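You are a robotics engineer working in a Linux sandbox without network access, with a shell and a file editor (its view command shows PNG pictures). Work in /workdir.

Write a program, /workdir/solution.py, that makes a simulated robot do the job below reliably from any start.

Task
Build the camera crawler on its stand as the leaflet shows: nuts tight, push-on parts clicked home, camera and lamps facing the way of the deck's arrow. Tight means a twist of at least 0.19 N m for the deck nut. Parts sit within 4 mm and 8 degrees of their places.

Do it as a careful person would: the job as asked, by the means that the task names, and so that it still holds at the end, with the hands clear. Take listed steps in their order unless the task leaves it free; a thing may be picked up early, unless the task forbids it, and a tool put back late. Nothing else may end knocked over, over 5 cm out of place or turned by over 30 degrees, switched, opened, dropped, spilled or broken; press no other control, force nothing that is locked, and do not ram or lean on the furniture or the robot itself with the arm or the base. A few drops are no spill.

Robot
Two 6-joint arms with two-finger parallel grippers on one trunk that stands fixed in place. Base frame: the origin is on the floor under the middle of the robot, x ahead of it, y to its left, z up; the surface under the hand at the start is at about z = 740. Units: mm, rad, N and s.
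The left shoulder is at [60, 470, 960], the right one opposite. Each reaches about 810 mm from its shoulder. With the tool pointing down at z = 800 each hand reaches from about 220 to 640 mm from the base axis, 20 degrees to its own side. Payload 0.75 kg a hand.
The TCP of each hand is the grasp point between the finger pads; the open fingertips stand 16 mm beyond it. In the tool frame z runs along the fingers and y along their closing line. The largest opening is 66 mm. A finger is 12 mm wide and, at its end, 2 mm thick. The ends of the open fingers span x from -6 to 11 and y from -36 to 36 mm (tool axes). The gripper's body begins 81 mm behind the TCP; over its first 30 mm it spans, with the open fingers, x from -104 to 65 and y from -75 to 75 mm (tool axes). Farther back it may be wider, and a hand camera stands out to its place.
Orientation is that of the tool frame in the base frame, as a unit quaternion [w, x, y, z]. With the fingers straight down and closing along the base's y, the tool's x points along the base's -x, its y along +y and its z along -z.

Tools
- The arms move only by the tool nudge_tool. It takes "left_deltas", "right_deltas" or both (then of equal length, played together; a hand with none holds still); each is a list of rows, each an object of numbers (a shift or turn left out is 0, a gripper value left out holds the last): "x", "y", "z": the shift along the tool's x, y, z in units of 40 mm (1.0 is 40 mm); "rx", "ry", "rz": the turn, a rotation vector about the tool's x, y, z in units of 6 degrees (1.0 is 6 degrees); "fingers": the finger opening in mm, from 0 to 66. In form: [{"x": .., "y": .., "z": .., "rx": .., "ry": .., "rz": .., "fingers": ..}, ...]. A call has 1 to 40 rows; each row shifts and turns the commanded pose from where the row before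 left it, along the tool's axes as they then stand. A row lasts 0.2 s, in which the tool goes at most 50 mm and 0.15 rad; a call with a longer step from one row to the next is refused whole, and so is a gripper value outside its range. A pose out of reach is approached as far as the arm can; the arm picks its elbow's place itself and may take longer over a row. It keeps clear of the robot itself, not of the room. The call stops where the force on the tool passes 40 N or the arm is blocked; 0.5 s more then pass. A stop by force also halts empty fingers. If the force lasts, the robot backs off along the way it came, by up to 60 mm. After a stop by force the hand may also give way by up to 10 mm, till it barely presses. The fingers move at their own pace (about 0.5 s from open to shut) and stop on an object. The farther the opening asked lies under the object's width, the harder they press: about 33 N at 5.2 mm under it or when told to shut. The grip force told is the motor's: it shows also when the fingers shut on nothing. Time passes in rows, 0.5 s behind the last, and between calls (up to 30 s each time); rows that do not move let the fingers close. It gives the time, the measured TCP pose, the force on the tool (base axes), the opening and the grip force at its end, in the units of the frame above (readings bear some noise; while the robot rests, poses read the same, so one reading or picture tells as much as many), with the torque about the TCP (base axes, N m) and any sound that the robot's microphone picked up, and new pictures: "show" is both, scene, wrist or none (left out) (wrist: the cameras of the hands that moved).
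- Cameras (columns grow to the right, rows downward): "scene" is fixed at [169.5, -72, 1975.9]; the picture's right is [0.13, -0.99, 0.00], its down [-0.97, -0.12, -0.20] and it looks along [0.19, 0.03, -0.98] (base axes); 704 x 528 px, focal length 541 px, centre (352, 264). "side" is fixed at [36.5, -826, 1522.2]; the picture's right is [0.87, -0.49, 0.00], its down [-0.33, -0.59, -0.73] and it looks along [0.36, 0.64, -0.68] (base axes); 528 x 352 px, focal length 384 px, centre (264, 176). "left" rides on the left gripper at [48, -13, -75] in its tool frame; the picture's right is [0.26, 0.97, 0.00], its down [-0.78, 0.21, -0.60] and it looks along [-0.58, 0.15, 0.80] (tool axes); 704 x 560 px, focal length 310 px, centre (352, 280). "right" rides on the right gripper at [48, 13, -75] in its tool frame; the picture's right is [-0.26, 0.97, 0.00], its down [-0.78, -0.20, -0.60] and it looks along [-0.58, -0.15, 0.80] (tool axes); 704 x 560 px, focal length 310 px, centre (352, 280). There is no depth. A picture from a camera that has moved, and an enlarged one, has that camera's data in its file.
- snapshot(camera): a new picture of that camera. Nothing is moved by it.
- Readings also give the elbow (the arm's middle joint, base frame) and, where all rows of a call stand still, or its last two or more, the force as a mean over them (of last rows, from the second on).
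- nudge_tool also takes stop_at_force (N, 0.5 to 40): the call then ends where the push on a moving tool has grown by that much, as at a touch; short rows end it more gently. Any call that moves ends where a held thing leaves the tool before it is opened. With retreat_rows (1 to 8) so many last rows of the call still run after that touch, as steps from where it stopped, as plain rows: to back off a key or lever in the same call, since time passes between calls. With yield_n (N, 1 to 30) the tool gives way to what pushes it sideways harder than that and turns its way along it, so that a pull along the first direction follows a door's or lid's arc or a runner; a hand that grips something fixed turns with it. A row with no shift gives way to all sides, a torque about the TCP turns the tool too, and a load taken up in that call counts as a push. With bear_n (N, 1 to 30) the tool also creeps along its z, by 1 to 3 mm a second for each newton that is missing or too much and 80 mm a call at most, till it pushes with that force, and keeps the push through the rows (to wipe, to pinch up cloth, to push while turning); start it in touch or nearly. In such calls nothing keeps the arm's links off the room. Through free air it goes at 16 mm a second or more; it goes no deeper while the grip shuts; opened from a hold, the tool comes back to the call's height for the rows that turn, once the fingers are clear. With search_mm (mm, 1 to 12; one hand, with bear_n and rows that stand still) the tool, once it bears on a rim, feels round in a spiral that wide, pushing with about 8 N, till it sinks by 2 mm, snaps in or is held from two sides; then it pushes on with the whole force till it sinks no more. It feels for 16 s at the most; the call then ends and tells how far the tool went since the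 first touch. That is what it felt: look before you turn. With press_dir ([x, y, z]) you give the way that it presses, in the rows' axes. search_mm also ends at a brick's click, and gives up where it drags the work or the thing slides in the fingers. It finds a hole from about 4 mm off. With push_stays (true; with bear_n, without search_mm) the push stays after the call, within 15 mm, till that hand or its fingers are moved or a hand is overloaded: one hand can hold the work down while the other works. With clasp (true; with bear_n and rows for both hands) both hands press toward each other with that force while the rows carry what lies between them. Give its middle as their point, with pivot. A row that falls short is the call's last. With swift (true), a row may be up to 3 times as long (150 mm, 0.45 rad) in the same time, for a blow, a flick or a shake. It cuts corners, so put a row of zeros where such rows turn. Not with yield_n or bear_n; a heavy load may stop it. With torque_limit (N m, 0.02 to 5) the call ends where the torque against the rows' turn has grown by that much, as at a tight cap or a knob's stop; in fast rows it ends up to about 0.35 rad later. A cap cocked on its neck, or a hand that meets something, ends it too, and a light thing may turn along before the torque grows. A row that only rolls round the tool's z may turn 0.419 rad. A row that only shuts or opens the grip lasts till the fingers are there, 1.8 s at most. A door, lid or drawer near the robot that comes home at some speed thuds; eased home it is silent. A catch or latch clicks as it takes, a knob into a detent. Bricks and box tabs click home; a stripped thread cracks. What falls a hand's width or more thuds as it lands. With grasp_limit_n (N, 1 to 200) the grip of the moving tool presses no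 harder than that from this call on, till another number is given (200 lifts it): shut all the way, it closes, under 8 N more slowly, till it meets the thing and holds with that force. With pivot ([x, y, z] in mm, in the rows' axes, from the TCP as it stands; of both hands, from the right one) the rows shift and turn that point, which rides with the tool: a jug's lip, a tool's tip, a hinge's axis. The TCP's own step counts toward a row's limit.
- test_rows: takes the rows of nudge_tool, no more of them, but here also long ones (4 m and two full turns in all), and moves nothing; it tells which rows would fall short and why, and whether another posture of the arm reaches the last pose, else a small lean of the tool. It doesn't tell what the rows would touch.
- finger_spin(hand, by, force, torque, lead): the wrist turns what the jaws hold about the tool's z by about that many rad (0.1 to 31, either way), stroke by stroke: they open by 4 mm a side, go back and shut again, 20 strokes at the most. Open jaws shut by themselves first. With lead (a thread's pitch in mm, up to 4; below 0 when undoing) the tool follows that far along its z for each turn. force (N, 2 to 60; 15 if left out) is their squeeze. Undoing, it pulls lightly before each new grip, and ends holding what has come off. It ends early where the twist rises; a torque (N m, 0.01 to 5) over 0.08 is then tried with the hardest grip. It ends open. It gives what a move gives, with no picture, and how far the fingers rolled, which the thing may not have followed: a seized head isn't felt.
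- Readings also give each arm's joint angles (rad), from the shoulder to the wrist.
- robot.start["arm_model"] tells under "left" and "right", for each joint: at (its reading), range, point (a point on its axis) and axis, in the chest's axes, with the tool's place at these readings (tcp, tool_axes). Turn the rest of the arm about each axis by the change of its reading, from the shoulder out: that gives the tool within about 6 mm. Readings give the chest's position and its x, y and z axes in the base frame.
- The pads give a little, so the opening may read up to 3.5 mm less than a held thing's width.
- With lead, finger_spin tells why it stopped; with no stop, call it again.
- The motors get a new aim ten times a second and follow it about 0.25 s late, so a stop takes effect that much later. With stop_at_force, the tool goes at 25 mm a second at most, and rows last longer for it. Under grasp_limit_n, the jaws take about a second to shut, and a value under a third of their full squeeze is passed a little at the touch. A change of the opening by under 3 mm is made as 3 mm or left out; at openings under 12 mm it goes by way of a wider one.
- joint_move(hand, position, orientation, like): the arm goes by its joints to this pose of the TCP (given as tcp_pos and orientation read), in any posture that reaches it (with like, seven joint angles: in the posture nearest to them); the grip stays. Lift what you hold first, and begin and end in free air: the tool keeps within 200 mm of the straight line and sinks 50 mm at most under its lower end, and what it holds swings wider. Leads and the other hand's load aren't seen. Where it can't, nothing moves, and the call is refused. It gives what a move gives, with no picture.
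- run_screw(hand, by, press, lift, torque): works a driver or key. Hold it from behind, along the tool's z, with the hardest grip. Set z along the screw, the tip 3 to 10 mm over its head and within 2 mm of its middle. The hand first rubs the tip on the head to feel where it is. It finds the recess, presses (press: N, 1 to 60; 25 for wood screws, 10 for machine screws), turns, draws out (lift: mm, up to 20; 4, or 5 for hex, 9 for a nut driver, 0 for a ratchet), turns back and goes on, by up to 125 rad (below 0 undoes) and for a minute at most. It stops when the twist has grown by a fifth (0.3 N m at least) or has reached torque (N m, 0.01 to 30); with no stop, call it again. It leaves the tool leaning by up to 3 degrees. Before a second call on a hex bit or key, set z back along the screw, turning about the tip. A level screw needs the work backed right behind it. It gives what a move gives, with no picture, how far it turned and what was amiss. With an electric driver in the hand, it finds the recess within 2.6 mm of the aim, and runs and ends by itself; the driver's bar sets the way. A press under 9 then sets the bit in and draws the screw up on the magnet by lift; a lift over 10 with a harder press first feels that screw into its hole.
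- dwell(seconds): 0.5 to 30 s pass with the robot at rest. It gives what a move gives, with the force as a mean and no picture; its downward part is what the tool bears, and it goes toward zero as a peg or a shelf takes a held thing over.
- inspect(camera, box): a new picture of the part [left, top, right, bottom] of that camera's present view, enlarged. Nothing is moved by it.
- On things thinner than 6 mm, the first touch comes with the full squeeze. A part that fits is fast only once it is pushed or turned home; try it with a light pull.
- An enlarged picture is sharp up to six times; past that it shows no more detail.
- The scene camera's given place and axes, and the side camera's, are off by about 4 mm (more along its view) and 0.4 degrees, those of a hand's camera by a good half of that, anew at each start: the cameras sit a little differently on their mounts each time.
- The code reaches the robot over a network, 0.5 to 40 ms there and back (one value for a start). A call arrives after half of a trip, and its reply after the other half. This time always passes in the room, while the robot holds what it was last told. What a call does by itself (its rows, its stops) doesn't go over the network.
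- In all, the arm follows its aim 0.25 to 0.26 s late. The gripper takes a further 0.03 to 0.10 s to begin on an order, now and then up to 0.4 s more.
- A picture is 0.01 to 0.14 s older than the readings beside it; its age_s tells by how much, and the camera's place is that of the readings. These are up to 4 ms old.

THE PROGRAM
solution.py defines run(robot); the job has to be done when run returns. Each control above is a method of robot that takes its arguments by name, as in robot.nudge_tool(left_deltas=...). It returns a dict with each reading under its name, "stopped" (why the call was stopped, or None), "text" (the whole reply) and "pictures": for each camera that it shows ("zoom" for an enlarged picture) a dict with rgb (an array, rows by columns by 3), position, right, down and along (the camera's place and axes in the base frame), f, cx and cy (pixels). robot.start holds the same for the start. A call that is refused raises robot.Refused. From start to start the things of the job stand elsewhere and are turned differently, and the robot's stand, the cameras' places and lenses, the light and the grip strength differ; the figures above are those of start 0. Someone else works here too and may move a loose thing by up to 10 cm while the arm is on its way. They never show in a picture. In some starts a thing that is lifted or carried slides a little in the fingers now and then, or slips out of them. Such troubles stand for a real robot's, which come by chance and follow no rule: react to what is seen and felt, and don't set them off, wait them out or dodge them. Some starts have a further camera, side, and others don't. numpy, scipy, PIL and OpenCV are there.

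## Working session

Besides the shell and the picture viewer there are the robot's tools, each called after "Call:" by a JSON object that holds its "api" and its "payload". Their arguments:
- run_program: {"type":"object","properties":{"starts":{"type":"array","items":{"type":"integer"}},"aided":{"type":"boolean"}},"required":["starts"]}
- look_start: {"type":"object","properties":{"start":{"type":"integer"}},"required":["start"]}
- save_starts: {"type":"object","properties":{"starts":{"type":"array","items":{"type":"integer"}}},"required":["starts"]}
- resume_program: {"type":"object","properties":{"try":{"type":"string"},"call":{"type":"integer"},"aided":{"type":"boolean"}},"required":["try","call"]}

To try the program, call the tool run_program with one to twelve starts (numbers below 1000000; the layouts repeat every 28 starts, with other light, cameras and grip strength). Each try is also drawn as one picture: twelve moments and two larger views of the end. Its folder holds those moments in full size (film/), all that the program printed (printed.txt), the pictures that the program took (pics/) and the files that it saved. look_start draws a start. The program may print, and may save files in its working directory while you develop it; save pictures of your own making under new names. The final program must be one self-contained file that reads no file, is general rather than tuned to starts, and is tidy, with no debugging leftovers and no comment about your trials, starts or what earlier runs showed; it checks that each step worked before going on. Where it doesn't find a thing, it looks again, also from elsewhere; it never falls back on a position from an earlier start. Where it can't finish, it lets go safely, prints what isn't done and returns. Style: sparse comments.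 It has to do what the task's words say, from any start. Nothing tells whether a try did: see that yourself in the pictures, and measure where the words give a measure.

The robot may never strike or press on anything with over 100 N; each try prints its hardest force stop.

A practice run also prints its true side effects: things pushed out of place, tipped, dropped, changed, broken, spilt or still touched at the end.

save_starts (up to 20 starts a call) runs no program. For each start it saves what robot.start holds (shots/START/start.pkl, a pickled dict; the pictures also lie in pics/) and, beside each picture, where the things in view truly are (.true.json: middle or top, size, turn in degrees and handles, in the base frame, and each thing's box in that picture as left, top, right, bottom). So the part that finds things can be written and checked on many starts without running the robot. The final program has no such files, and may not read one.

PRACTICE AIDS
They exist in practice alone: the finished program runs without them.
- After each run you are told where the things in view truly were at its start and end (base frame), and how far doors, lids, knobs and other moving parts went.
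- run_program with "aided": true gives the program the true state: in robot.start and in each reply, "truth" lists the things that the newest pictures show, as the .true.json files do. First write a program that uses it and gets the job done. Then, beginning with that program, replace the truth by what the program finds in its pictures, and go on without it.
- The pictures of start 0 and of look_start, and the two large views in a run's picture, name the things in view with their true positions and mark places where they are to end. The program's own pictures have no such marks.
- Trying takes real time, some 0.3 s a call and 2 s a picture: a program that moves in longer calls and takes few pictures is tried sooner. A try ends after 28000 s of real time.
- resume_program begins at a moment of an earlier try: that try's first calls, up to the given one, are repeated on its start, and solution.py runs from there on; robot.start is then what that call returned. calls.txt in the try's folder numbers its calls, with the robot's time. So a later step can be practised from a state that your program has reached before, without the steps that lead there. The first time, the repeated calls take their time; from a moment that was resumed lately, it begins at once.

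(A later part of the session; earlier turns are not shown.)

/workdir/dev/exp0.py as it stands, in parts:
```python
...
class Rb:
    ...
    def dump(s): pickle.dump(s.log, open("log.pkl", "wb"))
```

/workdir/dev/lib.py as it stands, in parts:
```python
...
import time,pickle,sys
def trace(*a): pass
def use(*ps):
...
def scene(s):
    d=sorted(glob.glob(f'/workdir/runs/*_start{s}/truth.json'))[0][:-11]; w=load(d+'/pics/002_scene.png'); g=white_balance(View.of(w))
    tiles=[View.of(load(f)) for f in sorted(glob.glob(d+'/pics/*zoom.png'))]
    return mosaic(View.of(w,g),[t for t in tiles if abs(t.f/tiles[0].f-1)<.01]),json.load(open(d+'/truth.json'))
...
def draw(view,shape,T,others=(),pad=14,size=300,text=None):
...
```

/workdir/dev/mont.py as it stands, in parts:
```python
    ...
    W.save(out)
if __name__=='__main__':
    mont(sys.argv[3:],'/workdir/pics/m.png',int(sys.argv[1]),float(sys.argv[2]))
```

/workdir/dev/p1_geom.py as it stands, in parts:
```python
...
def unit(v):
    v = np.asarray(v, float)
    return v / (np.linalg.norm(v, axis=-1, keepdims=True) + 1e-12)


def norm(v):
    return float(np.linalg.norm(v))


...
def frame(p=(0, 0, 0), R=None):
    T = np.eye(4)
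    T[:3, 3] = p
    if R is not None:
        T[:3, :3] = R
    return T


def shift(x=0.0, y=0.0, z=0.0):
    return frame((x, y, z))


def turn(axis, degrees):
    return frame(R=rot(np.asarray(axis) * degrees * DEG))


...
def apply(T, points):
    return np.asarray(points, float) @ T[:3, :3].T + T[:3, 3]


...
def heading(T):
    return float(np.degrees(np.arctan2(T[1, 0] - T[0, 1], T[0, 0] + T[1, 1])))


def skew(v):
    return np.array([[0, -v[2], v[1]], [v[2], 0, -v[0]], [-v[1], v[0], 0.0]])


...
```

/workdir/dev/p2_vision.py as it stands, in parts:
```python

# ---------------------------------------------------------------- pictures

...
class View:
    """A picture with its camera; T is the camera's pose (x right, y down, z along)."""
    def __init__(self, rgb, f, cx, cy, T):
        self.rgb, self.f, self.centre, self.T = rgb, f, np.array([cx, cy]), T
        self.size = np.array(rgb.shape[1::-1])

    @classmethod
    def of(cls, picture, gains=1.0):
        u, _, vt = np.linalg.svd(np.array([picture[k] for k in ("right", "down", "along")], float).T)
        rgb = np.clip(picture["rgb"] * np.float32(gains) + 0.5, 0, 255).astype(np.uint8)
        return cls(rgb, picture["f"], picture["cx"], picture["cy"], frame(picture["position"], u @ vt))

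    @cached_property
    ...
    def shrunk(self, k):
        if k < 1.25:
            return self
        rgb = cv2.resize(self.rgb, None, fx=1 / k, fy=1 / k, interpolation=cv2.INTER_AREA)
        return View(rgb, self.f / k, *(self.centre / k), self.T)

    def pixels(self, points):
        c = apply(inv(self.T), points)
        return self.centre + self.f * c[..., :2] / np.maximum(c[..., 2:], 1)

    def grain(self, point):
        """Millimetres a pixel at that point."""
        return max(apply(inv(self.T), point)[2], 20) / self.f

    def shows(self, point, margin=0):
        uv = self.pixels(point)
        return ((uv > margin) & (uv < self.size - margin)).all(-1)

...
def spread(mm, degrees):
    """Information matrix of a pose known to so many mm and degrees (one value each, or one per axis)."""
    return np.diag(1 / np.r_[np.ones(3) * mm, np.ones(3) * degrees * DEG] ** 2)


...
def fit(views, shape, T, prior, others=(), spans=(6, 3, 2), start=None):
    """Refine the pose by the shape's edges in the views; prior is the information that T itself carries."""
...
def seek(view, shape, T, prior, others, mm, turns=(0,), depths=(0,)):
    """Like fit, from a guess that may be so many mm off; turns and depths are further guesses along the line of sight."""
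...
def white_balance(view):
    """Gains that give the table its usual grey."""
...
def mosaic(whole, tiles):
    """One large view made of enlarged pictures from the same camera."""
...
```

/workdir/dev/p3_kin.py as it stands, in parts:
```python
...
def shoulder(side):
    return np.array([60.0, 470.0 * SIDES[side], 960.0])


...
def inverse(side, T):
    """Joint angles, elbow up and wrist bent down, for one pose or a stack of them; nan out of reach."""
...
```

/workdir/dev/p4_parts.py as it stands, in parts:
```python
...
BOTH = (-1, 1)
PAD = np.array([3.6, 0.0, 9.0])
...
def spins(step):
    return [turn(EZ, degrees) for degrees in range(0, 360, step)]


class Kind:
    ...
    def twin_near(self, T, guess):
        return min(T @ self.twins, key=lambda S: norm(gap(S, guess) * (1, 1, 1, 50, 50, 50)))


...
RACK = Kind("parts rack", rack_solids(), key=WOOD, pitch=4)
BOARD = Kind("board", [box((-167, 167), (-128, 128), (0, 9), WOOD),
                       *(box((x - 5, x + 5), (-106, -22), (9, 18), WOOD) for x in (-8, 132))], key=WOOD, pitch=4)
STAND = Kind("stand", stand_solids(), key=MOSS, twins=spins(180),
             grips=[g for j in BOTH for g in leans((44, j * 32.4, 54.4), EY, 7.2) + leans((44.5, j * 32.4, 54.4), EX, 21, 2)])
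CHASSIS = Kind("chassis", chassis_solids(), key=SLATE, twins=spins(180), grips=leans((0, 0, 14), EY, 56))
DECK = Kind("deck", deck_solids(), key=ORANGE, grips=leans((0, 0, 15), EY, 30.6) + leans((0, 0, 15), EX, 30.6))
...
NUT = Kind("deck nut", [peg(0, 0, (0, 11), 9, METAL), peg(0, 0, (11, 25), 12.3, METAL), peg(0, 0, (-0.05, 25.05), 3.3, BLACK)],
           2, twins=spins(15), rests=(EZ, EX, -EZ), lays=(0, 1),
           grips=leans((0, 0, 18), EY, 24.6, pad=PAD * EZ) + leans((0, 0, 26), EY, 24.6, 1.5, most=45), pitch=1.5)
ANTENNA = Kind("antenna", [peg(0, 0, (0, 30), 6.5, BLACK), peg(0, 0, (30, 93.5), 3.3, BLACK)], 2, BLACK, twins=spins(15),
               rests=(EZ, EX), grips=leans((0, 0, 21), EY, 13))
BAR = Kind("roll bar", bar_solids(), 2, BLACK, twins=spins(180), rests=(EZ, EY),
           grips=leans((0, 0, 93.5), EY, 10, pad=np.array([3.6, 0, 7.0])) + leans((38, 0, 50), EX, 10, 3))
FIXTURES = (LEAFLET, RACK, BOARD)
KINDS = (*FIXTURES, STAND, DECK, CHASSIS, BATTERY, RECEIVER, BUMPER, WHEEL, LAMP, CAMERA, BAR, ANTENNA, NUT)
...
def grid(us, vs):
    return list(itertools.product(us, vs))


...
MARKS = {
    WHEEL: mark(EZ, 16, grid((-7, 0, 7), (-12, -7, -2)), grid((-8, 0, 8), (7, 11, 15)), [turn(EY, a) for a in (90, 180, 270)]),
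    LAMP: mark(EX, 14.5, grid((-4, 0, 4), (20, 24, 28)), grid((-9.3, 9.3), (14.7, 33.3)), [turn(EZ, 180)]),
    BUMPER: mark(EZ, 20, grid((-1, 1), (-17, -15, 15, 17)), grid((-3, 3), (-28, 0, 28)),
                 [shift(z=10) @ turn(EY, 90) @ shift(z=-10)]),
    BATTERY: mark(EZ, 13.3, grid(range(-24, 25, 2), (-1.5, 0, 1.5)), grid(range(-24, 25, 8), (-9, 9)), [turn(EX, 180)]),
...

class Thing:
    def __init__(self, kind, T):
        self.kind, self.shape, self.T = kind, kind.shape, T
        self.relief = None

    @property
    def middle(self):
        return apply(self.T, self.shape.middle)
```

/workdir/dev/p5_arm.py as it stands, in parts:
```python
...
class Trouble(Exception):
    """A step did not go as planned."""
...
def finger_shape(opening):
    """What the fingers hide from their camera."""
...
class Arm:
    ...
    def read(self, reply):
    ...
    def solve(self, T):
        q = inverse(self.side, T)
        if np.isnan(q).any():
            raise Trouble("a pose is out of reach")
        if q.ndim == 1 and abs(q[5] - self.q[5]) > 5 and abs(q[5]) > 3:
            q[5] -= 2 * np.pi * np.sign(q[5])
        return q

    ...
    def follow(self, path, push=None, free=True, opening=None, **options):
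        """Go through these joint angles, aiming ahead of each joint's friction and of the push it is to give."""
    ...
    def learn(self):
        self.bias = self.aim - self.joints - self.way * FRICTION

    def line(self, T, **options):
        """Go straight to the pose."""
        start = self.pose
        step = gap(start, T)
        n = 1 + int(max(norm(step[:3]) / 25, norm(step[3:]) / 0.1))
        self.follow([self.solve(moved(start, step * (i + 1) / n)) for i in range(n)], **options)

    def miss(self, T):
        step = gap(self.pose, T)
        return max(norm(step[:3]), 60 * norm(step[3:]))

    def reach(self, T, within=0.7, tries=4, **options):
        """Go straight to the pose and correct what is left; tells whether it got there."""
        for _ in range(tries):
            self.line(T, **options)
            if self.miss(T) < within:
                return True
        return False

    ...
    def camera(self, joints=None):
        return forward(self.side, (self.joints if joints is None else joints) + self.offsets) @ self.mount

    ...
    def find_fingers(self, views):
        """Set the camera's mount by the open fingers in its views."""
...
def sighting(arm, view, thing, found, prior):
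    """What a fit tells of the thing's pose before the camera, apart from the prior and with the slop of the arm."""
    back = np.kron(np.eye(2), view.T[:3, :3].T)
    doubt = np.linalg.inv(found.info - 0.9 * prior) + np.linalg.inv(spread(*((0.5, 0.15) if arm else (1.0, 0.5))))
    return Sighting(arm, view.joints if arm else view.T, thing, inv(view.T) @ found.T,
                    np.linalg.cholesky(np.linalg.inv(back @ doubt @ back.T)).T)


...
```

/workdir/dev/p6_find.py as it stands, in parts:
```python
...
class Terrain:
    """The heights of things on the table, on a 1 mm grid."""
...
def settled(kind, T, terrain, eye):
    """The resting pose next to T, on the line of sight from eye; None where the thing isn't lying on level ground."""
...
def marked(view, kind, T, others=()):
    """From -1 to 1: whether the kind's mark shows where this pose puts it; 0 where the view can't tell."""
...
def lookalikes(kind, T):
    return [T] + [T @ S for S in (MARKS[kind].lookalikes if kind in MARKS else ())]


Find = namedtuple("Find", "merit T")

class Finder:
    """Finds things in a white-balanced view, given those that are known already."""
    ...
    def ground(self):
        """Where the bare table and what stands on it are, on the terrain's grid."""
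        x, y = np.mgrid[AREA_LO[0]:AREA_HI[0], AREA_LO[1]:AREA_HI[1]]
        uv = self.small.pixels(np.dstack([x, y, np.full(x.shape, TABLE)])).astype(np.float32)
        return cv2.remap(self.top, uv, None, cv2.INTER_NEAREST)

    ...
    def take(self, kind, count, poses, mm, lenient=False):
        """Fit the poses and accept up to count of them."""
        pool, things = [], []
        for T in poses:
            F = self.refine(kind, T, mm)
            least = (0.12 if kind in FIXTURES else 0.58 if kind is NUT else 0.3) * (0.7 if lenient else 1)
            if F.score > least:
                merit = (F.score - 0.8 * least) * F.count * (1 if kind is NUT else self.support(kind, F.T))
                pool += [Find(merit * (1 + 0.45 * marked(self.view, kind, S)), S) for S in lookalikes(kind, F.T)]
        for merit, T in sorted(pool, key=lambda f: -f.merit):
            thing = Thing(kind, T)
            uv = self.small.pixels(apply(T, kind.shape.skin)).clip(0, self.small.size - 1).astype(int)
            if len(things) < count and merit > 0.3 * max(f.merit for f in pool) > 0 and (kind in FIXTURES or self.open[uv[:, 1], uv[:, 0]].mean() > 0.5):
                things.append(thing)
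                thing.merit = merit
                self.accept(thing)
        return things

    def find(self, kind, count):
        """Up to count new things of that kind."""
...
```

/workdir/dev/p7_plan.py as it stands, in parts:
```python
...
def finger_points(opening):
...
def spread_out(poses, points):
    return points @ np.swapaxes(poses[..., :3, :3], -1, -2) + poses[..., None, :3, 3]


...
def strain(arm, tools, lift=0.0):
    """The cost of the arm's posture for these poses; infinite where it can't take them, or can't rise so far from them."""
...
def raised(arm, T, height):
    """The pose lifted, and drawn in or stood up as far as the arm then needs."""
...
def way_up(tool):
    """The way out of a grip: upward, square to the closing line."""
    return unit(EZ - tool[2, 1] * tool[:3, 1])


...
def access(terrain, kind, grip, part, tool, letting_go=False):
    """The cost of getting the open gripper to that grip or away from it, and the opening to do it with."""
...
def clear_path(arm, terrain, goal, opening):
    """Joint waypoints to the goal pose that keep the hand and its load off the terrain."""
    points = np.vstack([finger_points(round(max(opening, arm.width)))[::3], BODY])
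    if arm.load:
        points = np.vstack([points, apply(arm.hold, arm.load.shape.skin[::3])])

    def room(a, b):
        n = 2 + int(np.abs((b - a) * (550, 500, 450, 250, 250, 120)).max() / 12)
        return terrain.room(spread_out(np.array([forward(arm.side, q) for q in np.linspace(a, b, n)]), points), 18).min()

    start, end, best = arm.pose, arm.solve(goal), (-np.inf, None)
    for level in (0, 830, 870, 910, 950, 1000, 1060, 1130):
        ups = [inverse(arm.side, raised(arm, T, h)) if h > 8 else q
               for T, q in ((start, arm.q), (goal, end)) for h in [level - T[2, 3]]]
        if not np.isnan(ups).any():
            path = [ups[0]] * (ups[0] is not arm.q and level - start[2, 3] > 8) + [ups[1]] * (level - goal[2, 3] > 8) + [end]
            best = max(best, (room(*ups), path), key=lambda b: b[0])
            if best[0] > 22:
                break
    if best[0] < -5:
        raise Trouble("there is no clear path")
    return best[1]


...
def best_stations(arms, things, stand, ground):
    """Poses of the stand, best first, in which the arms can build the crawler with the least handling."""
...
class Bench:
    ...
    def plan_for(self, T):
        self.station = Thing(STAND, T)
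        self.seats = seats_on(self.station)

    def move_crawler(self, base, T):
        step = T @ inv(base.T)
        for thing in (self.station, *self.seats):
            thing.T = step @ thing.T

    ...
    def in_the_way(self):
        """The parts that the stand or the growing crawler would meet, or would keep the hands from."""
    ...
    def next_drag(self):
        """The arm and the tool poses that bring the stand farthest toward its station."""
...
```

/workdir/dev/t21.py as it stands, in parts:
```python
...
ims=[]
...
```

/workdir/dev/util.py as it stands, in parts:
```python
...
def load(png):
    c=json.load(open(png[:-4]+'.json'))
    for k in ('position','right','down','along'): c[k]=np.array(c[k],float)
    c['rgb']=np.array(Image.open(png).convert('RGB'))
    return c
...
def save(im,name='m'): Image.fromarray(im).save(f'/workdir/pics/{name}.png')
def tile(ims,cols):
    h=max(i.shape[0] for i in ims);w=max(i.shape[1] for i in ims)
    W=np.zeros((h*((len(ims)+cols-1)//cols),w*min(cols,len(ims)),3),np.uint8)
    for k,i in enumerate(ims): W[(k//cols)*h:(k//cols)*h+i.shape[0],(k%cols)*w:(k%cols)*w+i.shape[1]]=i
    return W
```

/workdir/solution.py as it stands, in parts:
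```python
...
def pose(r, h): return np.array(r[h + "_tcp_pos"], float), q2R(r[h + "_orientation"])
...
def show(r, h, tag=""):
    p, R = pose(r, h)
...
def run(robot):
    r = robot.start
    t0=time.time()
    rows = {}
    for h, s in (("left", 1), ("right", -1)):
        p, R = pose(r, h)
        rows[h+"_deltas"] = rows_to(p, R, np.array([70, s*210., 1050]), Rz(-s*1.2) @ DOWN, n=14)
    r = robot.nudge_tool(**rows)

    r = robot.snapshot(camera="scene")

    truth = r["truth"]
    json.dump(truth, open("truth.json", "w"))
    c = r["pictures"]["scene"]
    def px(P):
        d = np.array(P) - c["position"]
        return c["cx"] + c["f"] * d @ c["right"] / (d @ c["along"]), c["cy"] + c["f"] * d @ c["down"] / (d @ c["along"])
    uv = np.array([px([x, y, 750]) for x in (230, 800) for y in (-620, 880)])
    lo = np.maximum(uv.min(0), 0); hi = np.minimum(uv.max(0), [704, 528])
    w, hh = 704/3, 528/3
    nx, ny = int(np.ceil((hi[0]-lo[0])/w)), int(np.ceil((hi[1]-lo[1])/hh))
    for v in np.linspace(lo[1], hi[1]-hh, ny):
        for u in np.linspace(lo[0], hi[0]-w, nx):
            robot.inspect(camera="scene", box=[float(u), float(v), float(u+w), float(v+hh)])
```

```bash
cd /workdir/dev; cat > p8_job.py <<'E'


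# ---------------------------------------------------------------- the job

CUBE = np.array(list(itertools.product(BOTH, repeat=3)), float)


def parked(side):
    p = np.array([70, 210.0 * SIDES[side], 1050])
    out = p - shoulder(side)
    return frame(p, rot(EZ * np.arctan2(out[1], out[0])) @ rot(EY * np.pi))


def viewpoints(arm, terrain, point, distances):
    """Tool poses with the point in good view of the hand's camera, and their costs."""
    out = point - shoulder(arm.side)
    poses = np.array([frame(point, rot(EZ * np.arctan2(out[1], out[0]))) @ turn(EY, 180 - tilt) @ turn(EX, lean) @ S
                      @ shift(0.24 * d - 48, 0, 75 - 0.97 * d)
                      for tilt in range(-15, 76, 15) for lean in (-30, 0, 30) for S in spins(45) for d in distances])
    room = terrain.room(spread_out(poses, np.vstack([finger_points(WIDEST)[::4], BODY])), 18)
    costs = np.where(room > 25, strain(arm, poses), np.inf)
    return poses[np.isfinite(costs)], costs[np.isfinite(costs)]


def pinched(hand, T, mm, degrees):
    """Information on a held thing's pose T, known so well about the pads in the hand's axes."""
    A = np.kron(np.eye(2), hand[:3, :3].T) @ np.block([[np.eye(3), -skew(apply(hand, PAD) - T[:3, 3])], [np.zeros((3, 3)), np.eye(3)]])
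    return A.T @ spread(mm, degrees) @ A


class Eyes(Bench):
    """Keeps the bench's picture of the table up to date."""

    def __init__(self, robot):
        super().__init__([Arm(robot, side) for side in SIDES])
        self.robot, self.scene_error = robot, np.eye(4)

    def park(self, arm):
        if arm.miss(parked(arm.side)) > 40:
            arm.follow(clear_path(arm, Terrain(self.things(arm.load)), parked(arm.side), arm.opening))

    def travel(self, arm, T, opening=None):
        for other in self.arms:
            if other is not arm:
                self.park(other)
        arm.follow(clear_path(arm, Terrain(self.things(arm.load)), T, opening or 0), opening=opening)

    def overview(self):
        for arm in self.arms:
            self.park(arm)
        picture = self.robot.snapshot(camera="scene")["pictures"]["scene"]
        whole = View.of(picture, white_balance(View.of(picture)))
        uv = whole.pixels(np.array([(x, y, TABLE) for x, y in grid(range(240, 801, 20), range(-620, 861, 20))]))
        uv, size, tiles = uv[((uv > 0) & (uv < whole.size)).all(1)], whole.size / 3, []
        lo, hi = uv.min(0), np.maximum(uv.max(0), uv.min(0) + size)
        for corner in grid(*(np.linspace(a, b - s, int(np.ceil((b - a) / s))) for a, b, s in zip(lo, hi, size))):
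            corner = np.minimum(corner, whole.size - size)
            if ((uv > corner) & (uv < corner + size)).all(1).sum() > 10:
                box = [float(x) for x in np.r_[corner, corner + size]]
                tiles.append(View.of(self.robot.inspect(camera="scene", box=box)["pictures"]["zoom"]))
        view = mosaic(whole, tiles)
        view.T = view.T @ self.scene_error
        return view

    def around(self, view, thing):
        near = [t for t in self.things(thing) if t.kind not in FIXTURES
                and norm(t.middle - thing.middle) < t.shape.reach + thing.shape.reach + 80]
        return [(t.shape, t.T) for t in near] + view.hidden

    def survey(self):
        """Find with the scene camera whatever is not where it was."""
        view = self.overview()
        held = [arm.load for arm in self.arms]

        def stays(thing):
            if thing.kind in (*FIXTURES, STAND) or thing in held or isinstance(thing, Seat):
                return True
            found = seek(view, thing.shape, thing.T, spread(3, 2), self.around(view, thing), 4)
            trace("fit", "stays", view, thing, found)  #D
            return found.score > (0.5 if thing.kind is NUT else 0.35) and norm(gap(found.T, thing.T) * (1, 1, 1, 40, 40, 40)) < 6

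        finder = Finder(view, [t for t in self.things() if stays(t)])
        for kind in KINDS:
            missing = kind.count - sum(t.kind is kind for t in finder.known)
            if missing > 0:
                for thing in finder.find(kind, missing):
                    thing.vote(view)
        self.loose = [t for t in finder.known if not isinstance(t, Seat)]
        if self.ground is None:
            self.ground = finder.ground()
        trace("survey", view, self)  #D
        return view

    def calibrate(self, scene):
        """Look at the large things from many sides and work out how the arms and cameras truly stand."""
        big = [t for t in self.loose if t.kind in (STAND, RACK, BOARD, CHASSIS, DECK)]
        flat = [t for t in big if t.kind in (STAND, RACK, BOARD)]
        prior, eye = spread(25, 6), scene.T

        def sight(arm, view, thing, mm):
            view.T = arm.camera(view.joints) if arm else eye @ self.scene_error
            view.hidden = [(finger_shape(WIDEST), view.T @ inv(arm.mount))] if arm else []
            small = view.shrunk(thing.shape.reach / 200 / view.grain(thing.middle))
            found = seek(small, thing.shape, thing.T, prior, self.around(view, thing), mm, *[(-5, 0, 5), (-15, 0, 15)] * (mm > 20))
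            trace("fit", "calib", view, thing, found)  #D
            return [sighting(arm, view, thing, found, prior)] if found.score > 0.3 and found.count > 60 else []

        def solve(sightings):
            self.scene_error = self.scene_error @ calibrate(self.arms, overhead + sightings, flat)

        overhead, sightings, shots = [s for t in big for s in sight(None, scene, t, 4)], [], []
        for arm in self.arms:
            own = sorted((t for t in big if t.kind is not STAND), key=lambda t: -SIDES[arm.side] * t.middle[1])
            own = [t for t in own if t.kind is not BOARD and (t.kind is RACK) == (arm.side == "right")] or own[:1]
            taken, views = [], []
            for target in [self.stand, own[0], own[-1], self.stand, own[0], own[-1], self.stand]:
                for distances in ((220, 280), (340, 400), (480, 560)):
                    poses, costs = viewpoints(arm, Terrain(self.things()), target.middle, np.add(distances, target.shape.reach - 100))
                    if len(poses) > 12:
                        break
                if len(poses):
                    q = inverse(arm.side, poses) * (1, 1, 1, 1, 1, 0.5)
                    i = np.argmax(np.min([np.linalg.norm(q - p, axis=1) for p in taken] or [0 * costs], 0) - 0.25 * costs)
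                    taken.append(q[i])
                    self.travel(arm, poses[i], WIDEST)
                    views.append(arm.picture())
            gains = [g for g in map(white_balance, views) if (g != 1).any()]
            arm.gains = np.median(gains, axis=0) if gains else arm.gains
            views = [view.tinted(arm.gains) for view in views]
            arm.find_fingers(views)
            for n, view in enumerate(views):
                seen = [t for t in big if view.shows(t.middle, 40) and view.grain(t.middle) < 2]
                shots += [(arm, view, t) for t in seen]
                sightings += [s for t in seen for s in sight(arm, view, t, 40 if n < 3 else 15)]
                if n in (2, len(views) - 1):
                    calibrate(self.arms, overhead + sightings, flat)
        sightings = [s for shot in shots for s in sight(*shot, 5)]
        for arm in self.arms:
            if sum(s.arm is arm for s in sightings) < 4:
                raise Trouble(f"the {arm.side} hand's camera could not be calibrated")
        self.scene_error = calibrate(self.arms, overhead + sightings, flat)
        for thing in self.loose:
            if thing not in big:
                T = eye @ self.scene_error @ inv(eye) @ thing.T
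                thing.T = next(S for S in (settled(thing.kind, T, self.terrain_of_fixtures(), eye[:3, 3]), T) if S is not None)

    def terrain_of_fixtures(self):
        return Terrain([t for t in self.loose if t.kind in FIXTURES])

    def picture(self, arm, thing, mm):
        if arm.load:
            arm.load.T = arm.pose @ arm.hold
        return arm.picture((apply(thing.T, thing.shape.corners.reshape(-1, 1, 3)) + CUBE * mm).reshape(-1, 3))

    def look(self, arm, thing, mm=12):
        """Measure a loose thing with the hand's camera; tells whether it is there."""
        view = self.picture(arm, thing, mm + 4)
        others = self.around(view, thing)
        found = seek(view, thing.shape, thing.T, spread((mm, mm, 5), 8), others, mm, (0, -12, 12) if mm > 8 else (0,))
        T = settled(thing.kind, found.T, self.terrain_of_fixtures(), view.T[:3, 3])
        if T is not None:
            level = fit([view], thing.shape, T, spread((3, 3, 0.4), (0.5, 0.5, 5)), others, (6, 3))
            found = level if level.score > 0.85 * found.score else found
        trace("fit", "look", view, thing, found)  #D
        if found.score < 0.3 or found.count < 15:
            return False
        thing.T = found.T
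        thing.vote(view, others)
        return True

    def make_sure(self, arm, thing):
        """Look from other sides until it is plain where the thing's label or lens is."""
        for _ in range(2):
            if thing.sure:
                break
            poses, costs = viewpoints(arm, Terrain(self.things()), thing.middle, (170, 230, 300))
            if not len(poses):
                break
            sights = unit((poses @ arm.mount)[:, :3, 3] - thing.middle)
            rivals = np.array(lookalikes(thing.kind, thing.T))[np.argsort(-thing.votes)[:2]]
            facing = np.minimum(sights @ (rivals[:, :3, :3] @ MARKS[thing.kind].normal).T, 0.55).max(1)
            if facing.max() < 0.2:
                break
            self.travel(arm, poses[np.argmax(facing - 0.03 * costs)], WIDEST)
            self.look(arm, thing, 6)

    def look_in_hand(self, arm, mm):
        thing = arm.load
        view = self.picture(arm, thing, mm + 2)
        T, others = view.hand @ arm.hold, self.around(view, thing)
        round_grip = thing.kind in (NUT, ANTENNA, BAR)
        prior = pinched(view.hand, T, (mm, 0.4, mm), (2 * mm, 2 * mm, 2 * mm) if round_grip else (1.2, 2 * mm, 1.2))
        found = seek(view, thing.shape, T, prior, others, mm)
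        trace("fit", "held", view, thing, found, gap(arm.hold, inv(view.hand) @ found.T))  #D
        if found.score > 0.25:
            thing.T = found.T
            thing.vote(view, others)
            arm.hold = inv(view.hand) @ thing.T
        return found.score > 0.25

    def look_at_crawler(self, arm, base, mm):
        view = self.picture(arm, base, mm)
        view = view.shrunk(0.25 / view.grain(base.middle))
        others = self.around(view, self.stand if base is self.station else base)
        found = seek(view, base.shape, base.T, spread((mm, mm, 0.7), (0.3, 0.3, mm / 2)), others, mm)
        trace("fit", "base", view, base, found, gap(base.T, found.T))  #D
        if found.score > 0.3 and found.count > 25:
            self.move_crawler(base, found.T)
            self.stand.T = self.station.T
        return found.score > 0.3 and found.count > 25


class Job(Eyes):
    def over(self, arm, tool, least, opening=WIDEST):
        """A pose well above the tool pose, with a good view of what is there."""
        tool = tool @ shift(z=-20)
        points = apply(tool, np.vstack([finger_points(opening), BODY]))
        return raised(arm, tool, max(least, 12 - Terrain(self.things(arm.load)).room(points, 6)))

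    def approach(self, thing, plan):
        """Bring a hand over the thing and measure it, till the plan holds; gives the route and the tool's pose for the grip."""
        for attempt in range(5):
            route = plan()
            arm, before = route.pick.arm, thing.T
            self.travel(arm, self.over(arm, route.pick.tool, 25 + thing.shape.reach / 2), WIDEST)
            if not self.look(arm, thing):
                raise Trouble(f"the {thing.kind.name} is not where it was")
            step = thing.T @ inv(before)
            if not thing.sure and not attempt:
                self.make_sure(arm, thing)
            elif norm(gap(before, thing.T) * (1, 1, 1, 50, 50, 50)) < 5:
                part, tool = step @ route.pick.part, step @ route.pick.tool
                cost, opening = access(Terrain(self.things(thing)), thing.kind, route.pick.grip, part, tool)
                if np.isfinite(cost + strain(arm, tool)):
                    return route, route.pick._replace(part=part, tool=tool), opening
        raise Trouble(f"the {thing.kind.name} can't be got at")

    def pinch(self, arm, tool, opening, width):
        up = way_up(tool)
        height = (arm.pose[:3, 3] - tool[:3, 3]) @ up
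        arm.line(raised(arm, frame(30 * up) @ tool, max(height - 30, 0)), opening=opening)
        arm.reach(frame(30 * up) @ tool, 1.0, 3)
        for height in (18, 8, 0):
            arm.line(frame(height * up) @ tool, free=False)
            if (arm.pose[:3, 3] - tool[:3, 3]) @ up > height + 3.5:
                raise Trouble("the fingers met something")
            arm.learn()
        arm.reach(tool, 1.0, 1)
        arm.grip(0)
        trace("pinch", arm.width, width, gap(tool, arm.pose))  #D
        if not width - 4.5 < arm.width < width + 3:
            raise Trouble("the grip missed")

    def take(self, thing, plan):
        route, pick, opening = self.approach(thing, plan)
        arm, kind = pick.arm, thing.kind
        self.pinch(arm, pick.tool, opening, kind.widths[pick.grip])
        arm.load, arm.hold, arm.grip_index = thing, inv(kind.grips[pick.grip]), pick.grip
        arm.line(frame(30 * way_up(pick.tool)) @ pick.tool)
        arm.line(raised(arm, arm.pose, 25))
        self.check_hold(arm, 4)
        return route

    def check_hold(self, arm, mm):
        if arm.width < arm.load.kind.widths[arm.grip_index] - 5:
            raise Trouble(f"the {arm.load.kind.name} slipped out")
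        self.look_in_hand(arm, mm)

    def lower(self, arm, goal, top, bottom, stride=2.0):
        """Go down by steps till something bears the load; gives the height at which it does."""
        for height in np.arange(top - stride, bottom - 2 * stride, -stride):
            arm.line(goal(height), free=False)
            left = (arm.pose[:3, 3] - goal(0)[:3, 3]) @ EZ
            trace("lower", height, gap(goal(height), arm.pose), arm.force)  #D
            if left > height + 1.5:
                break
            arm.learn()
        return left

    def let_go(self, arm):
        thing, tool = arm.load, arm.pose
        thing.T = tool @ arm.hold
        opening = access(Terrain(self.things(thing)), thing.kind, arm.grip_index, thing.T, tool, True)[1]
        arm.grip(opening)
        arm.load = None
        for height in (6, 30):
            arm.line(frame(height * way_up(tool)) @ tool)
        arm.line(raised(arm, arm.pose, 20))

    def lay(self, arm, T):
        thing = arm.load
        self.travel(arm, raised(arm, T @ inv(arm.hold), 30))
        self.check_hold(arm, 2)

        def goal(height):
            return shift(z=height) @ T @ inv(arm.hold)

        arm.reach(goal(8), 1.5, 2)
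        self.lower(arm, goal, 8, -4, 3)
        self.let_go(arm)
        thing.T = T

    def drag(self):
        """Slide the stand to its station by one of its tabs."""
        stand = self.stand
        for _ in range(5):
            left = gap(stand.T, STAND.twin_near(self.station.T, stand.T))
            if norm(left[:3]) < 6 and norm(left[3:]) < 5 * DEG:
                break
            arm, grip, path = self.next_drag()
            if arm is None:
                break
            before = stand.T
            self.travel(arm, self.over(arm, path[0], 60), WIDEST)
            if not self.look(arm, stand):
                raise Trouble("the stand is not where it was")
            start = stand.T @ inv(before) @ path[0]
            self.pinch(arm, start, 22 + STAND.widths[grip], STAND.widths[grip])
            hold = inv(arm.pose) @ stand.T
            for tool in [*path[1:], path[-1], path[-1]]:
                arm.line(tool)
                trace("drag", gap(tool, arm.pose), arm.force)  #D
            stand.T = arm.pose @ hold
            arm.bias[:] = 0
            arm.line(arm.pose, free=False)
            arm.grip(22 + STAND.widths[grip])
            arm.line(frame(25 * way_up(arm.pose)) @ arm.pose)
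            self.travel(arm, self.over(arm, path[-1], 60), WIDEST)
            if not self.look(arm, stand, 20):
                raise Trouble("the stand was lost from view")
        self.plan_for(STAND.twin_near(stand.T, self.station.T))

    def set_up(self):
        self.calibrate(self.survey())
        trace("checkpoint", self)  #D

    def place_stand(self):
        if self.station is None:
            self.plan_for(next(best_stations(self.arms, self.loose, self.stand, self.ground)))
        for _ in range(3):
            for thing in self.in_the_way():
                seats = [s for s in self.seats if s.kind is thing.kind]
                route = self.take(thing, lambda: self.route(thing, seats, (1, 2, 3)))
                self.lay(route.pick.arm, route.put.part)
                trace("checkpoint", self)  #D
        self.drag()
        self.placed = True
        trace("checkpoint", self)  #D

    def insert(self, arm, seat, twin):
        def goal(height):
            return seat.T @ shift(z=height) @ twin @ inv(arm.hold)

        self.travel(arm, self.over(arm, goal(seat.depth + 10), 25, round(arm.width)))
        self.look_at_crawler(arm, seat.base, 6)
        arm.line(raised(arm, goal(seat.depth + 10), 25))
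        arm.reach(goal(seat.depth + 10), 1.0, 2)
        self.check_hold(arm, 2)
        self.look_at_crawler(arm, seat.base, 2)
        arm.reach(goal(seat.depth + 6), 0.5, 4)
        trace("hover", self, seat, goal)  #D
        left = self.lower(arm, goal, seat.depth + 6, HELD_ABOVE.get(seat.kind, 0))
        trace("say", "left", left, seat.depth)  #D
        thing = arm.load
        self.let_go(arm)
        self.loose.remove(thing)
        seat.filled = True
        self.travel(arm, self.over(arm, goal(0), 50), WIDEST)
        view = self.picture(arm, seat, 10)
        found = seek(view, seat.shape, seat.T, spread(4, 4), self.around(view, seat), 6)
        trace("fit", "seated", view, seat, found, gap(seat.T, found.T))  #D

    def fit_next(self, kind):
        seats = [s for s in self.seats if s.kind is kind and not s.filled]
        things = [t for t in self.parts if t.kind is kind]
        for relays in ((0,), (0, 1, 2)):
            routes = [(r.cost, n) for n, t in enumerate(things) for r in [self.route(t, seats, relays)] if r]
            if routes and min(routes)[0] < RELAY + 1:
                break
        if not routes:
            raise Trouble(f"no {kind.name} can be got at")
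        thing = things[min(routes)[1]]
        route = self.take(thing, lambda: self.route(thing, seats))
        if route.direct:
            seat = seats[route.put.place]
            self.insert(route.pick.arm, seat, inv(seat.entry) @ route.put.part)
        else:
            self.lay(route.pick.arm, route.put.part)
        trace("checkpoint", self)  #D

    def build(self):
        if self.ground is None:
            self.set_up()
        if not getattr(self, "placed", False):
            self.place_stand()
        for seat in self.seats:
            while not seat.filled:
                self.fit_next(seat.kind)
E
python3 - <<'E'
s=open('/workdir/dev/p4_parts.py').read()
s=s[:s.index('class Thing:')].rstrip()+'\n'
open('/workdir/dev/p4_parts.py','w').write(s)
s=open('/workdir/dev/p6_find.py').read()
s=s.replace('''Find = namedtuple''','''class Thing:
    """Something on the table; votes gather the evidence for each of its lookalike poses."""

    def __init__(self, kind, T):
        self.kind, self.shape, self.T, self.relief = kind, kind.shape, T, None
        self.votes = np.zeros(len(lookalikes(kind, T)))

    @property
    def middle(self):
        return apply(self.T, self.shape.middle)

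    @property
    def sure(self):
        return self.votes[0] > self.votes[1:].max(initial=-9) + 0.75

    def vote(self, view, others=()):
        poses = lookalikes(self.kind, self.T)
        if len(poses) > 1:
            weight = min(1.0, 0.4 / view.grain(self.middle))
            self.votes += [weight * marked(view, self.kind, T, others) for T in poses]
            best = int(self.votes.argmax())
            self.T, self.votes = poses[best], np.roll(self.votes, -best)


Find = namedtuple''').replace("                thing.merit = merit\n","")
open('/workdir/dev/p6_find.py','w').write(s)
s=open('/workdir/dev/p2_vision.py').read()
s=s.replace('''        self.size = np.array(rgb.shape[1::-1])
''','''        self.size, self.hidden = np.array(rgb.shape[1::-1]), []
''')
s=s.replace('''        rgb = np.clip(picture["rgb"] * np.float32(gains) + 0.5, 0, 255).astype(np.uint8)
        return cls(rgb, picture["f"], picture["cx"], picture["cy"], frame(picture["position"], u @ vt))
''','''        return cls(picture["rgb"], picture["f"], picture["cx"], picture["cy"], frame(picture["position"], u @ vt)).tinted(gains)

    def tinted(self, gains):
        self.rgb = np.clip(self.rgb * np.float32(gains) + 0.5, 0, 255).astype(np.uint8)
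        self.__dict__.pop("smooth", None)
        return self
''')
s=s.replace('''        return View(rgb, self.f / k, *(self.centre / k), self.T)''','''        view = View(rgb, self.f / k, *(self.centre / k), self.T)
        view.hidden = self.hidden
        return view''')
open('/workdir/dev/p2_vision.py','w').write(s)
s=open('/workdir/dev/p8_job.py').read()
s=s.replace('''        def solve(sightings):
            self.scene_error = self.scene_error @ calibrate(self.arms, overhead + sightings, flat)

''','').replace("view.T = arm.camera(view.joints) if arm else eye @ self.scene_error","view.T = arm.camera(view.joints) if arm else eye")
open('/workdir/dev/p8_job.py','w').write(s)
E
cat > dev.py <<'E'


# ---------------------------------------------------------------- dev harness
import pickle, time, traceback, os, json
np.set_printoptions(precision=2, suppress=True, linewidth=220)
class Counted:
    def __init__(s, robot, n=0): s.r, s.n, s.start, s.Refused, s.clock = robot, n, robot.start, robot.Refused, 0
    def __getattr__(s, name):
        def call(**kw):
            s.n += 1; r = getattr(s.r, name)(**kw); s.clock = r.get("clock", s.clock)
            odd = {k: v for k, v in r.items() if not k.startswith(("left_", "right_", "chest")) and k not in ("clock", "text", "pictures", "truth") and v}
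            if odd: say("ODD", name, odd)
            if name not in ("nudge_tool", "inspect", "snapshot") or "out of reach" in r["text"]: say("TEXT", name, r["text"][:400].replace("\n", " | "))
            return r
        return call
R = None; LOG = open("log.txt", "w", buffering=1); T0 = time.time(); FITS = open("fits.pkl", "wb")
def say(*a): print(f"[{R.n}]", *[f"{x:.2f}" if isinstance(x, (float, np.floating)) else x for x in a], file=LOG)
def mmdeg(g): return np.r_[g[:3], g[3:] / DEG].round(1)
class Pk(pickle.Pickler):
    def persistent_id(s, o):
        if o is R: return ("robot", 0)
        if isinstance(o, Kind): return ("kind", KINDS.index(o))
        if isinstance(o, Shape): return ("shape", [k.shape for k in KINDS].index(o)) if any(k.shape is o for k in KINDS) else ("finger", round(2 * np.abs(o.lo[0][1] + 0.5)) if False else round(2 * (-o.hi[0][1] + 0.5)))
        if isinstance(o, type) and o.__name__ in ("Thing", "Seat", "Arm", "Job", "View", "Fit"): return ("cls", o.__name__)
class Un(pickle.Unpickler):
    def persistent_load(s, p):
        a, b = p
        return R if a == "robot" else KINDS[b] if a == "kind" else KINDS[b].shape if a == "shape" else finger_shape(b) if a == "finger" else globals()[b]
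def trace(what, *a):
    if what == "nudge":
        arm = a[0]; say("  nudge", arm.side[0], a[1], a[2] or "", arm.pose[:3, 3].round(1), "F", arm.force, "w", arm.width, "bias", (arm.bias * 1e3).round(0)) if VERBOSE else None
    elif what == "fit":
        tag, view, thing, found = a[:4]
        say("fit", tag, thing.kind.name, found.score, round(found.count), mmdeg(a[4] if len(a) > 4 else gap(thing.T, found.T)), "at", found.T[:3, 3].round(1), thing.votes.round(1) if len(thing.votes) > 1 else "")
        Pk(FITS).dump(dict(n=R.n, tag=tag, kind=thing.kind, before=thing.T, found=found, T=view.T, f=view.f, centre=view.centre, others=JOB.around(view, thing if thing is not JOB.station else JOB.stand),
                           jpg=cv2.imencode(".jpg", view.rgb if view.rgb.shape[1] < 800 else view.rgb[:8, :8], [1, 95])[1])); FITS.flush()
    elif what == "checkpoint":
        a[0].arms[0].reply = a[0].arms[1].reply = None
        for t in a[0].loose + a[0].seats: t.relief = None
        with open(f"ck{R.n}.pkl", "wb") as f: Pk(f).dump(a[0])
        say("CHECKPOINT", sum(s.filled for s in a[0].seats), f"clock {R.clock:.0f} real {time.time() - T0:.0f} cpu {time.process_time():.0f}")
    elif what == "survey": say("survey", [(t.kind.name[:4], t.middle.round().tolist()) for t in a[1].loose])
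    elif what == "lower": say("  lower", a[0], mmdeg(a[1]), a[2])
    elif what == "drag": say("  drag", mmdeg(a[0]), a[1])
    elif what == "pinch": say("pinch", a[0], a[1], mmdeg(a[2]))
    elif what == "hover": trace("checkpoint", a[0])
    elif what == "station": say("station", a[0][:2, 3], heading(a[0]), a[1], a[2])
    else: say(what, *a)
VERBOSE = False; RESUME = None; EXPERIMENT = None
def run(robot):
    global R, JOB
    R = Counted(robot, RESUME[1] if RESUME else 0)
    try:
        JOB = Un(open(f"/workdir/runs/{RESUME[0]}/ck{RESUME[1]}.pkl", "rb")).load() if RESUME else Job(R)
        (EXPERIMENT or Job.build)(JOB)
    except Exception:
        say(traceback.format_exc()); print(traceback.format_exc()[-600:])
    print("calls", R.n, f"real {time.time() - T0:.0f} cpu {time.process_time():.0f}", "filled", sum(s.filled for s in JOB.seats))
E
cat > mk.sh <<'E'
#!/bin/bash
# mk.sh [try call] [experiment.py] : dev build of solution.py
cd /workdir/dev; (echo 'import os; os.environ["OMP_NUM_THREADS"] = os.environ["OPENBLAS_NUM_THREADS"] = "1"'; cat p[1-9]_*.py dev.py; echo 'cv2.setNumThreads(1)') > ../solution.py
if [ -n "$2" ]; then echo "RESUME = ('$1', $2)" >> ../solution.py; shift 2; fi
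if [ -n "$1" ]; then cat $1 >> ../solution.py; fi
python3 -m py_compile ../solution.py
E
cat > show.py <<'E'
# show.py run [tags] [from] [to] [size] [cols]: overlay of the logged fits
from lib import *
R=None; src=open('/workdir/dev/dev.py').read(); exec(src[src.index('class Un'):src.index('def trace')])
def fits(run):
    f=open(glob.glob(f'/workdir/runs/{run}*/fits.pkl')[0],'rb'); out=[]
    while True:
        try: d=Un(f).load()
        except EOFError: return out
        d['view']=View(cv2.imdecode(d['jpg'],1),d['f'],*d['centre'],d['T']); out.append(d)
if __name__=='__main__':
    a=sys.argv[1:]+[None]*6; tags=(a[1] or 'all').split(','); lo,hi=int(a[2] or 0),int(a[3] or 99999); size=int(a[4] or 330); ims=[]
    for d in fits(a[0]):
        if ('all' in tags or d['tag'] in tags) and lo<=d['n']<=hi and d['view'].size[0]>8:
            ims.append(draw(d['view'],d['kind'].shape,d['found'].T,d['others'],pad=40,size=size,text=f"{d['n']} {d['tag']} {d['found'].score:.2f} {d['found'].count:.0f}"))
    print(len(ims)); save(tile(ims[:40],int(a[5] or 1500//size)))
E
cat > x.py <<'E'
def EXPERIMENT(job):
    job.set_up()
E
./mk.sh x.py
```

```text
(no output)
```

Call:
{"api": "run_program", "payload": {"starts": [12]}}

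```text
start 12: the program ran to its end; ended at 0 s after 0 calls; force stops 0; side effects: none; picture: runs/016_start12/film.png
truly, at the start (base frame, mm): work stand middle [515.0, 44.0, 768.0], turned 174.0 degrees; crawler chassis middle [512.0, 469.0, 779.0], turned -111.0 degrees; drive wheel unit middle [479.0, -151.0, 787.0], turned -90.0 degrees; drive wheel unit middle [479.0, -239.0, 787.0], turned -90.0 degrees; drive wheel unit middle [569.0, -151.0, 787.0], turned -90.0 degrees; drive wheel unit middle [569.0, -239.0, 787.0], turned -90.0 degrees; battery pack middle [356.0, 345.0, 762.0], turned -98.0 degrees; crawler bumper middle [325.0, 56.0, 750.0], turned 95.0 degrees; crawler bumper middle [660.0, -437.0, 750.0], turned 85.0 degrees; crawler deck middle [500.0, 257.0, 769.0], turned -13.0 degrees; roll bar middle [467.0, -313.0, 799.0], turned 0.0 degrees; roll bar middle [467.0, -359.0, 799.0], turned 0.0 degrees; radio receiver middle [352.0, 168.0, 752.0], turned -91.0 degrees; mast camera middle [360.0, -429.0, 759.0], turned -162.0 degrees; deck nut middle [313.0, 5.0, 752.0], turned 124.0 degrees; deck nut middle [388.0, -311.0, 761.0], turned 70.0 degrees
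truly, at the end (base frame, mm): work stand middle [515.0, 44.0, 768.0], turned 174.0 degrees; crawler chassis middle [512.0, 469.0, 779.0], turned -111.0 degrees; drive wheel unit middle [479.0, -151.0, 787.0], turned -90.0 degrees; drive wheel unit middle [479.0, -239.0, 787.0], turned -90.0 degrees; drive wheel unit middle [569.0, -151.0, 787.0], turned -90.0 degrees; drive wheel unit middle [569.0, -239.0, 787.0], turned -90.0 degrees; battery pack middle [356.0, 345.0, 762.0], turned -98.0 degrees; crawler bumper middle [325.0, 56.0, 750.0], turned 95.0 degrees; crawler bumper middle [660.0, -437.0, 750.0], turned 85.0 degrees; crawler deck middle [500.0, 257.0, 769.0], turned -13.0 degrees; roll bar middle [467.0, -313.0, 799.0], turned 0.0 degrees; roll bar middle [467.0, -359.0, 799.0], turned 0.0 degrees; radio receiver middle [352.0, 168.0, 752.0], turned -91.0 degrees; mast camera middle [360.0, -429.0, 759.0], turned -162.0 degrees; deck nut middle [313.0, 5.0, 752.0], turned 124.0 degrees; deck nut middle [388.0, -311.0, 761.0], turned 70.0 degrees
py", line 1700, in overview
    self.park(arm)
    ~~~~~~~~~^^^^^
  File "solution.py", line 1690, in park
    arm.follow(clear_path(arm, Terrain(self.things(arm.load)), parked(arm.side), arm.opening))
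               ~~~~~~~~~~^^^^^^^^^^^^^^^^^^^^^^^^^^^^^^^^^^^^^^^^^^^^^^^^^^^^^^^^^^^^^^^^^^^^
  File "solution.py", line 1516, in clear_path
    path = [ups[0]] * (ups[0] is not arm.q and level - start[2, 3] > 8) + [ups[1]] * (level - goal[2, 3] > 8) + [end]
           ~~~~~~~~~^~~~~~~~~~~~~~~~~~~~~~~~~~~~~~~~~~~~~~~~~~~~~~~~~~~
TypeError: can't multiply sequence by non-int of type 'numpy.bool'

calls 0 real 0 cpu 1 filled 0
```

```bash
cd /workdir/dev; python3 - <<'E'
s=open('p7_plan.py').read()
a=s.index("    start, end, best = arm.pose"); b=s.index("    if best[0] < -5:")
s=s[:a]+'''    ends, best = ((arm.pose, arm.q), (goal, arm.solve(goal))), (-np.inf, None)
    for level in (0, 830, 870, 910, 950, 1000, 1060, 1130):
        ups = [inverse(arm.side, raised(arm, T, level - T[2, 3])) if level > T[2, 3] + 8 else q for T, q in ends]
        if not np.isnan(ups).any():
            path = [up for up, (_, q) in zip(ups, ends) if up is not q] + [ends[1][1]]
            best = max(best, (room(*ups), path), key=lambda b: b[0])
            if best[0] > 22:
                break
'''+s[b:]
open('p7_plan.py','w').write(s)
E
./mk.sh x.py
```

```text
(no output)
```

Call:
{"api": "run_program", "payload": {"starts": [12]}}

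```text
start 12: the program ran to its end; ended at 148 s after 43 calls; force stops 0; side effects: none; picture: runs/017_start12/film.png
truly, at the start (base frame, mm): work stand middle [515.0, 44.0, 768.0], turned 174.0 degrees; crawler chassis middle [512.0, 469.0, 779.0], turned -111.0 degrees; drive wheel unit middle [479.0, -151.0, 787.0], turned -90.0 degrees; drive wheel unit middle [479.0, -239.0, 787.0], turned -90.0 degrees; drive wheel unit middle [569.0, -151.0, 787.0], turned -90.0 degrees; drive wheel unit middle [569.0, -239.0, 787.0], turned -90.0 degrees; battery pack middle [356.0, 345.0, 762.0], turned -98.0 degrees; crawler bumper middle [325.0, 56.0, 750.0], turned 95.0 degrees; crawler bumper middle [660.0, -437.0, 750.0], turned 85.0 degrees; crawler deck middle [500.0, 257.0, 769.0], turned -13.0 degrees; roll bar middle [467.0, -313.0, 799.0], turned 0.0 degrees; roll bar middle [467.0, -359.0, 799.0], turned 0.0 degrees; radio receiver middle [352.0, 168.0, 752.0], turned -91.0 degrees; mast camera middle [360.0, -429.0, 759.0], turned -162.0 degrees; deck nut middle [313.0, 5.0, 752.0], turned 124.0 degrees; deck nut middle [388.0, -311.0, 761.0], turned 70.0 degrees
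truly, at the end (base frame, mm): work stand middle [515.0, 44.0, 768.0], turned 174.0 degrees; crawler chassis middle [512.0, 469.0, 779.0], turned -111.0 degrees; drive wheel unit middle [479.0, -151.0, 787.0], turned -90.0 degrees; drive wheel unit middle [479.0, -239.0, 787.0], turned -90.0 degrees; drive wheel unit middle [569.0, -151.0, 787.0], turned -90.0 degrees; drive wheel unit middle [569.0, -239.0, 787.0], turned -90.0 degrees; battery pack middle [380.0, 390.0, 762.0], turned -101.0 degrees; crawler bumper middle [325.0, 56.0, 750.0], turned 95.0 degrees; crawler bumper middle [660.0, -437.0, 750.0], turned 85.0 degrees; crawler deck middle [500.0, 257.0, 769.0], turned -13.0 degrees; roll bar middle [467.0, -313.0, 799.0], turned 0.0 degrees; roll bar middle [467.0, -359.0, 799.0], turned 0.0 degrees; radio receiver middle [352.0, 168.0, 752.0], turned -91.0 degrees; mast camera middle [360.0, -429.0, 759.0], turned -162.0 degrees; deck nut middle [313.0, 5.0, 752.0], turned 124.0 degrees; deck nut middle [388.0, -311.0, 761.0], turned 70.0 degrees
calls 43 real 79 cpu 38 filled 0
```

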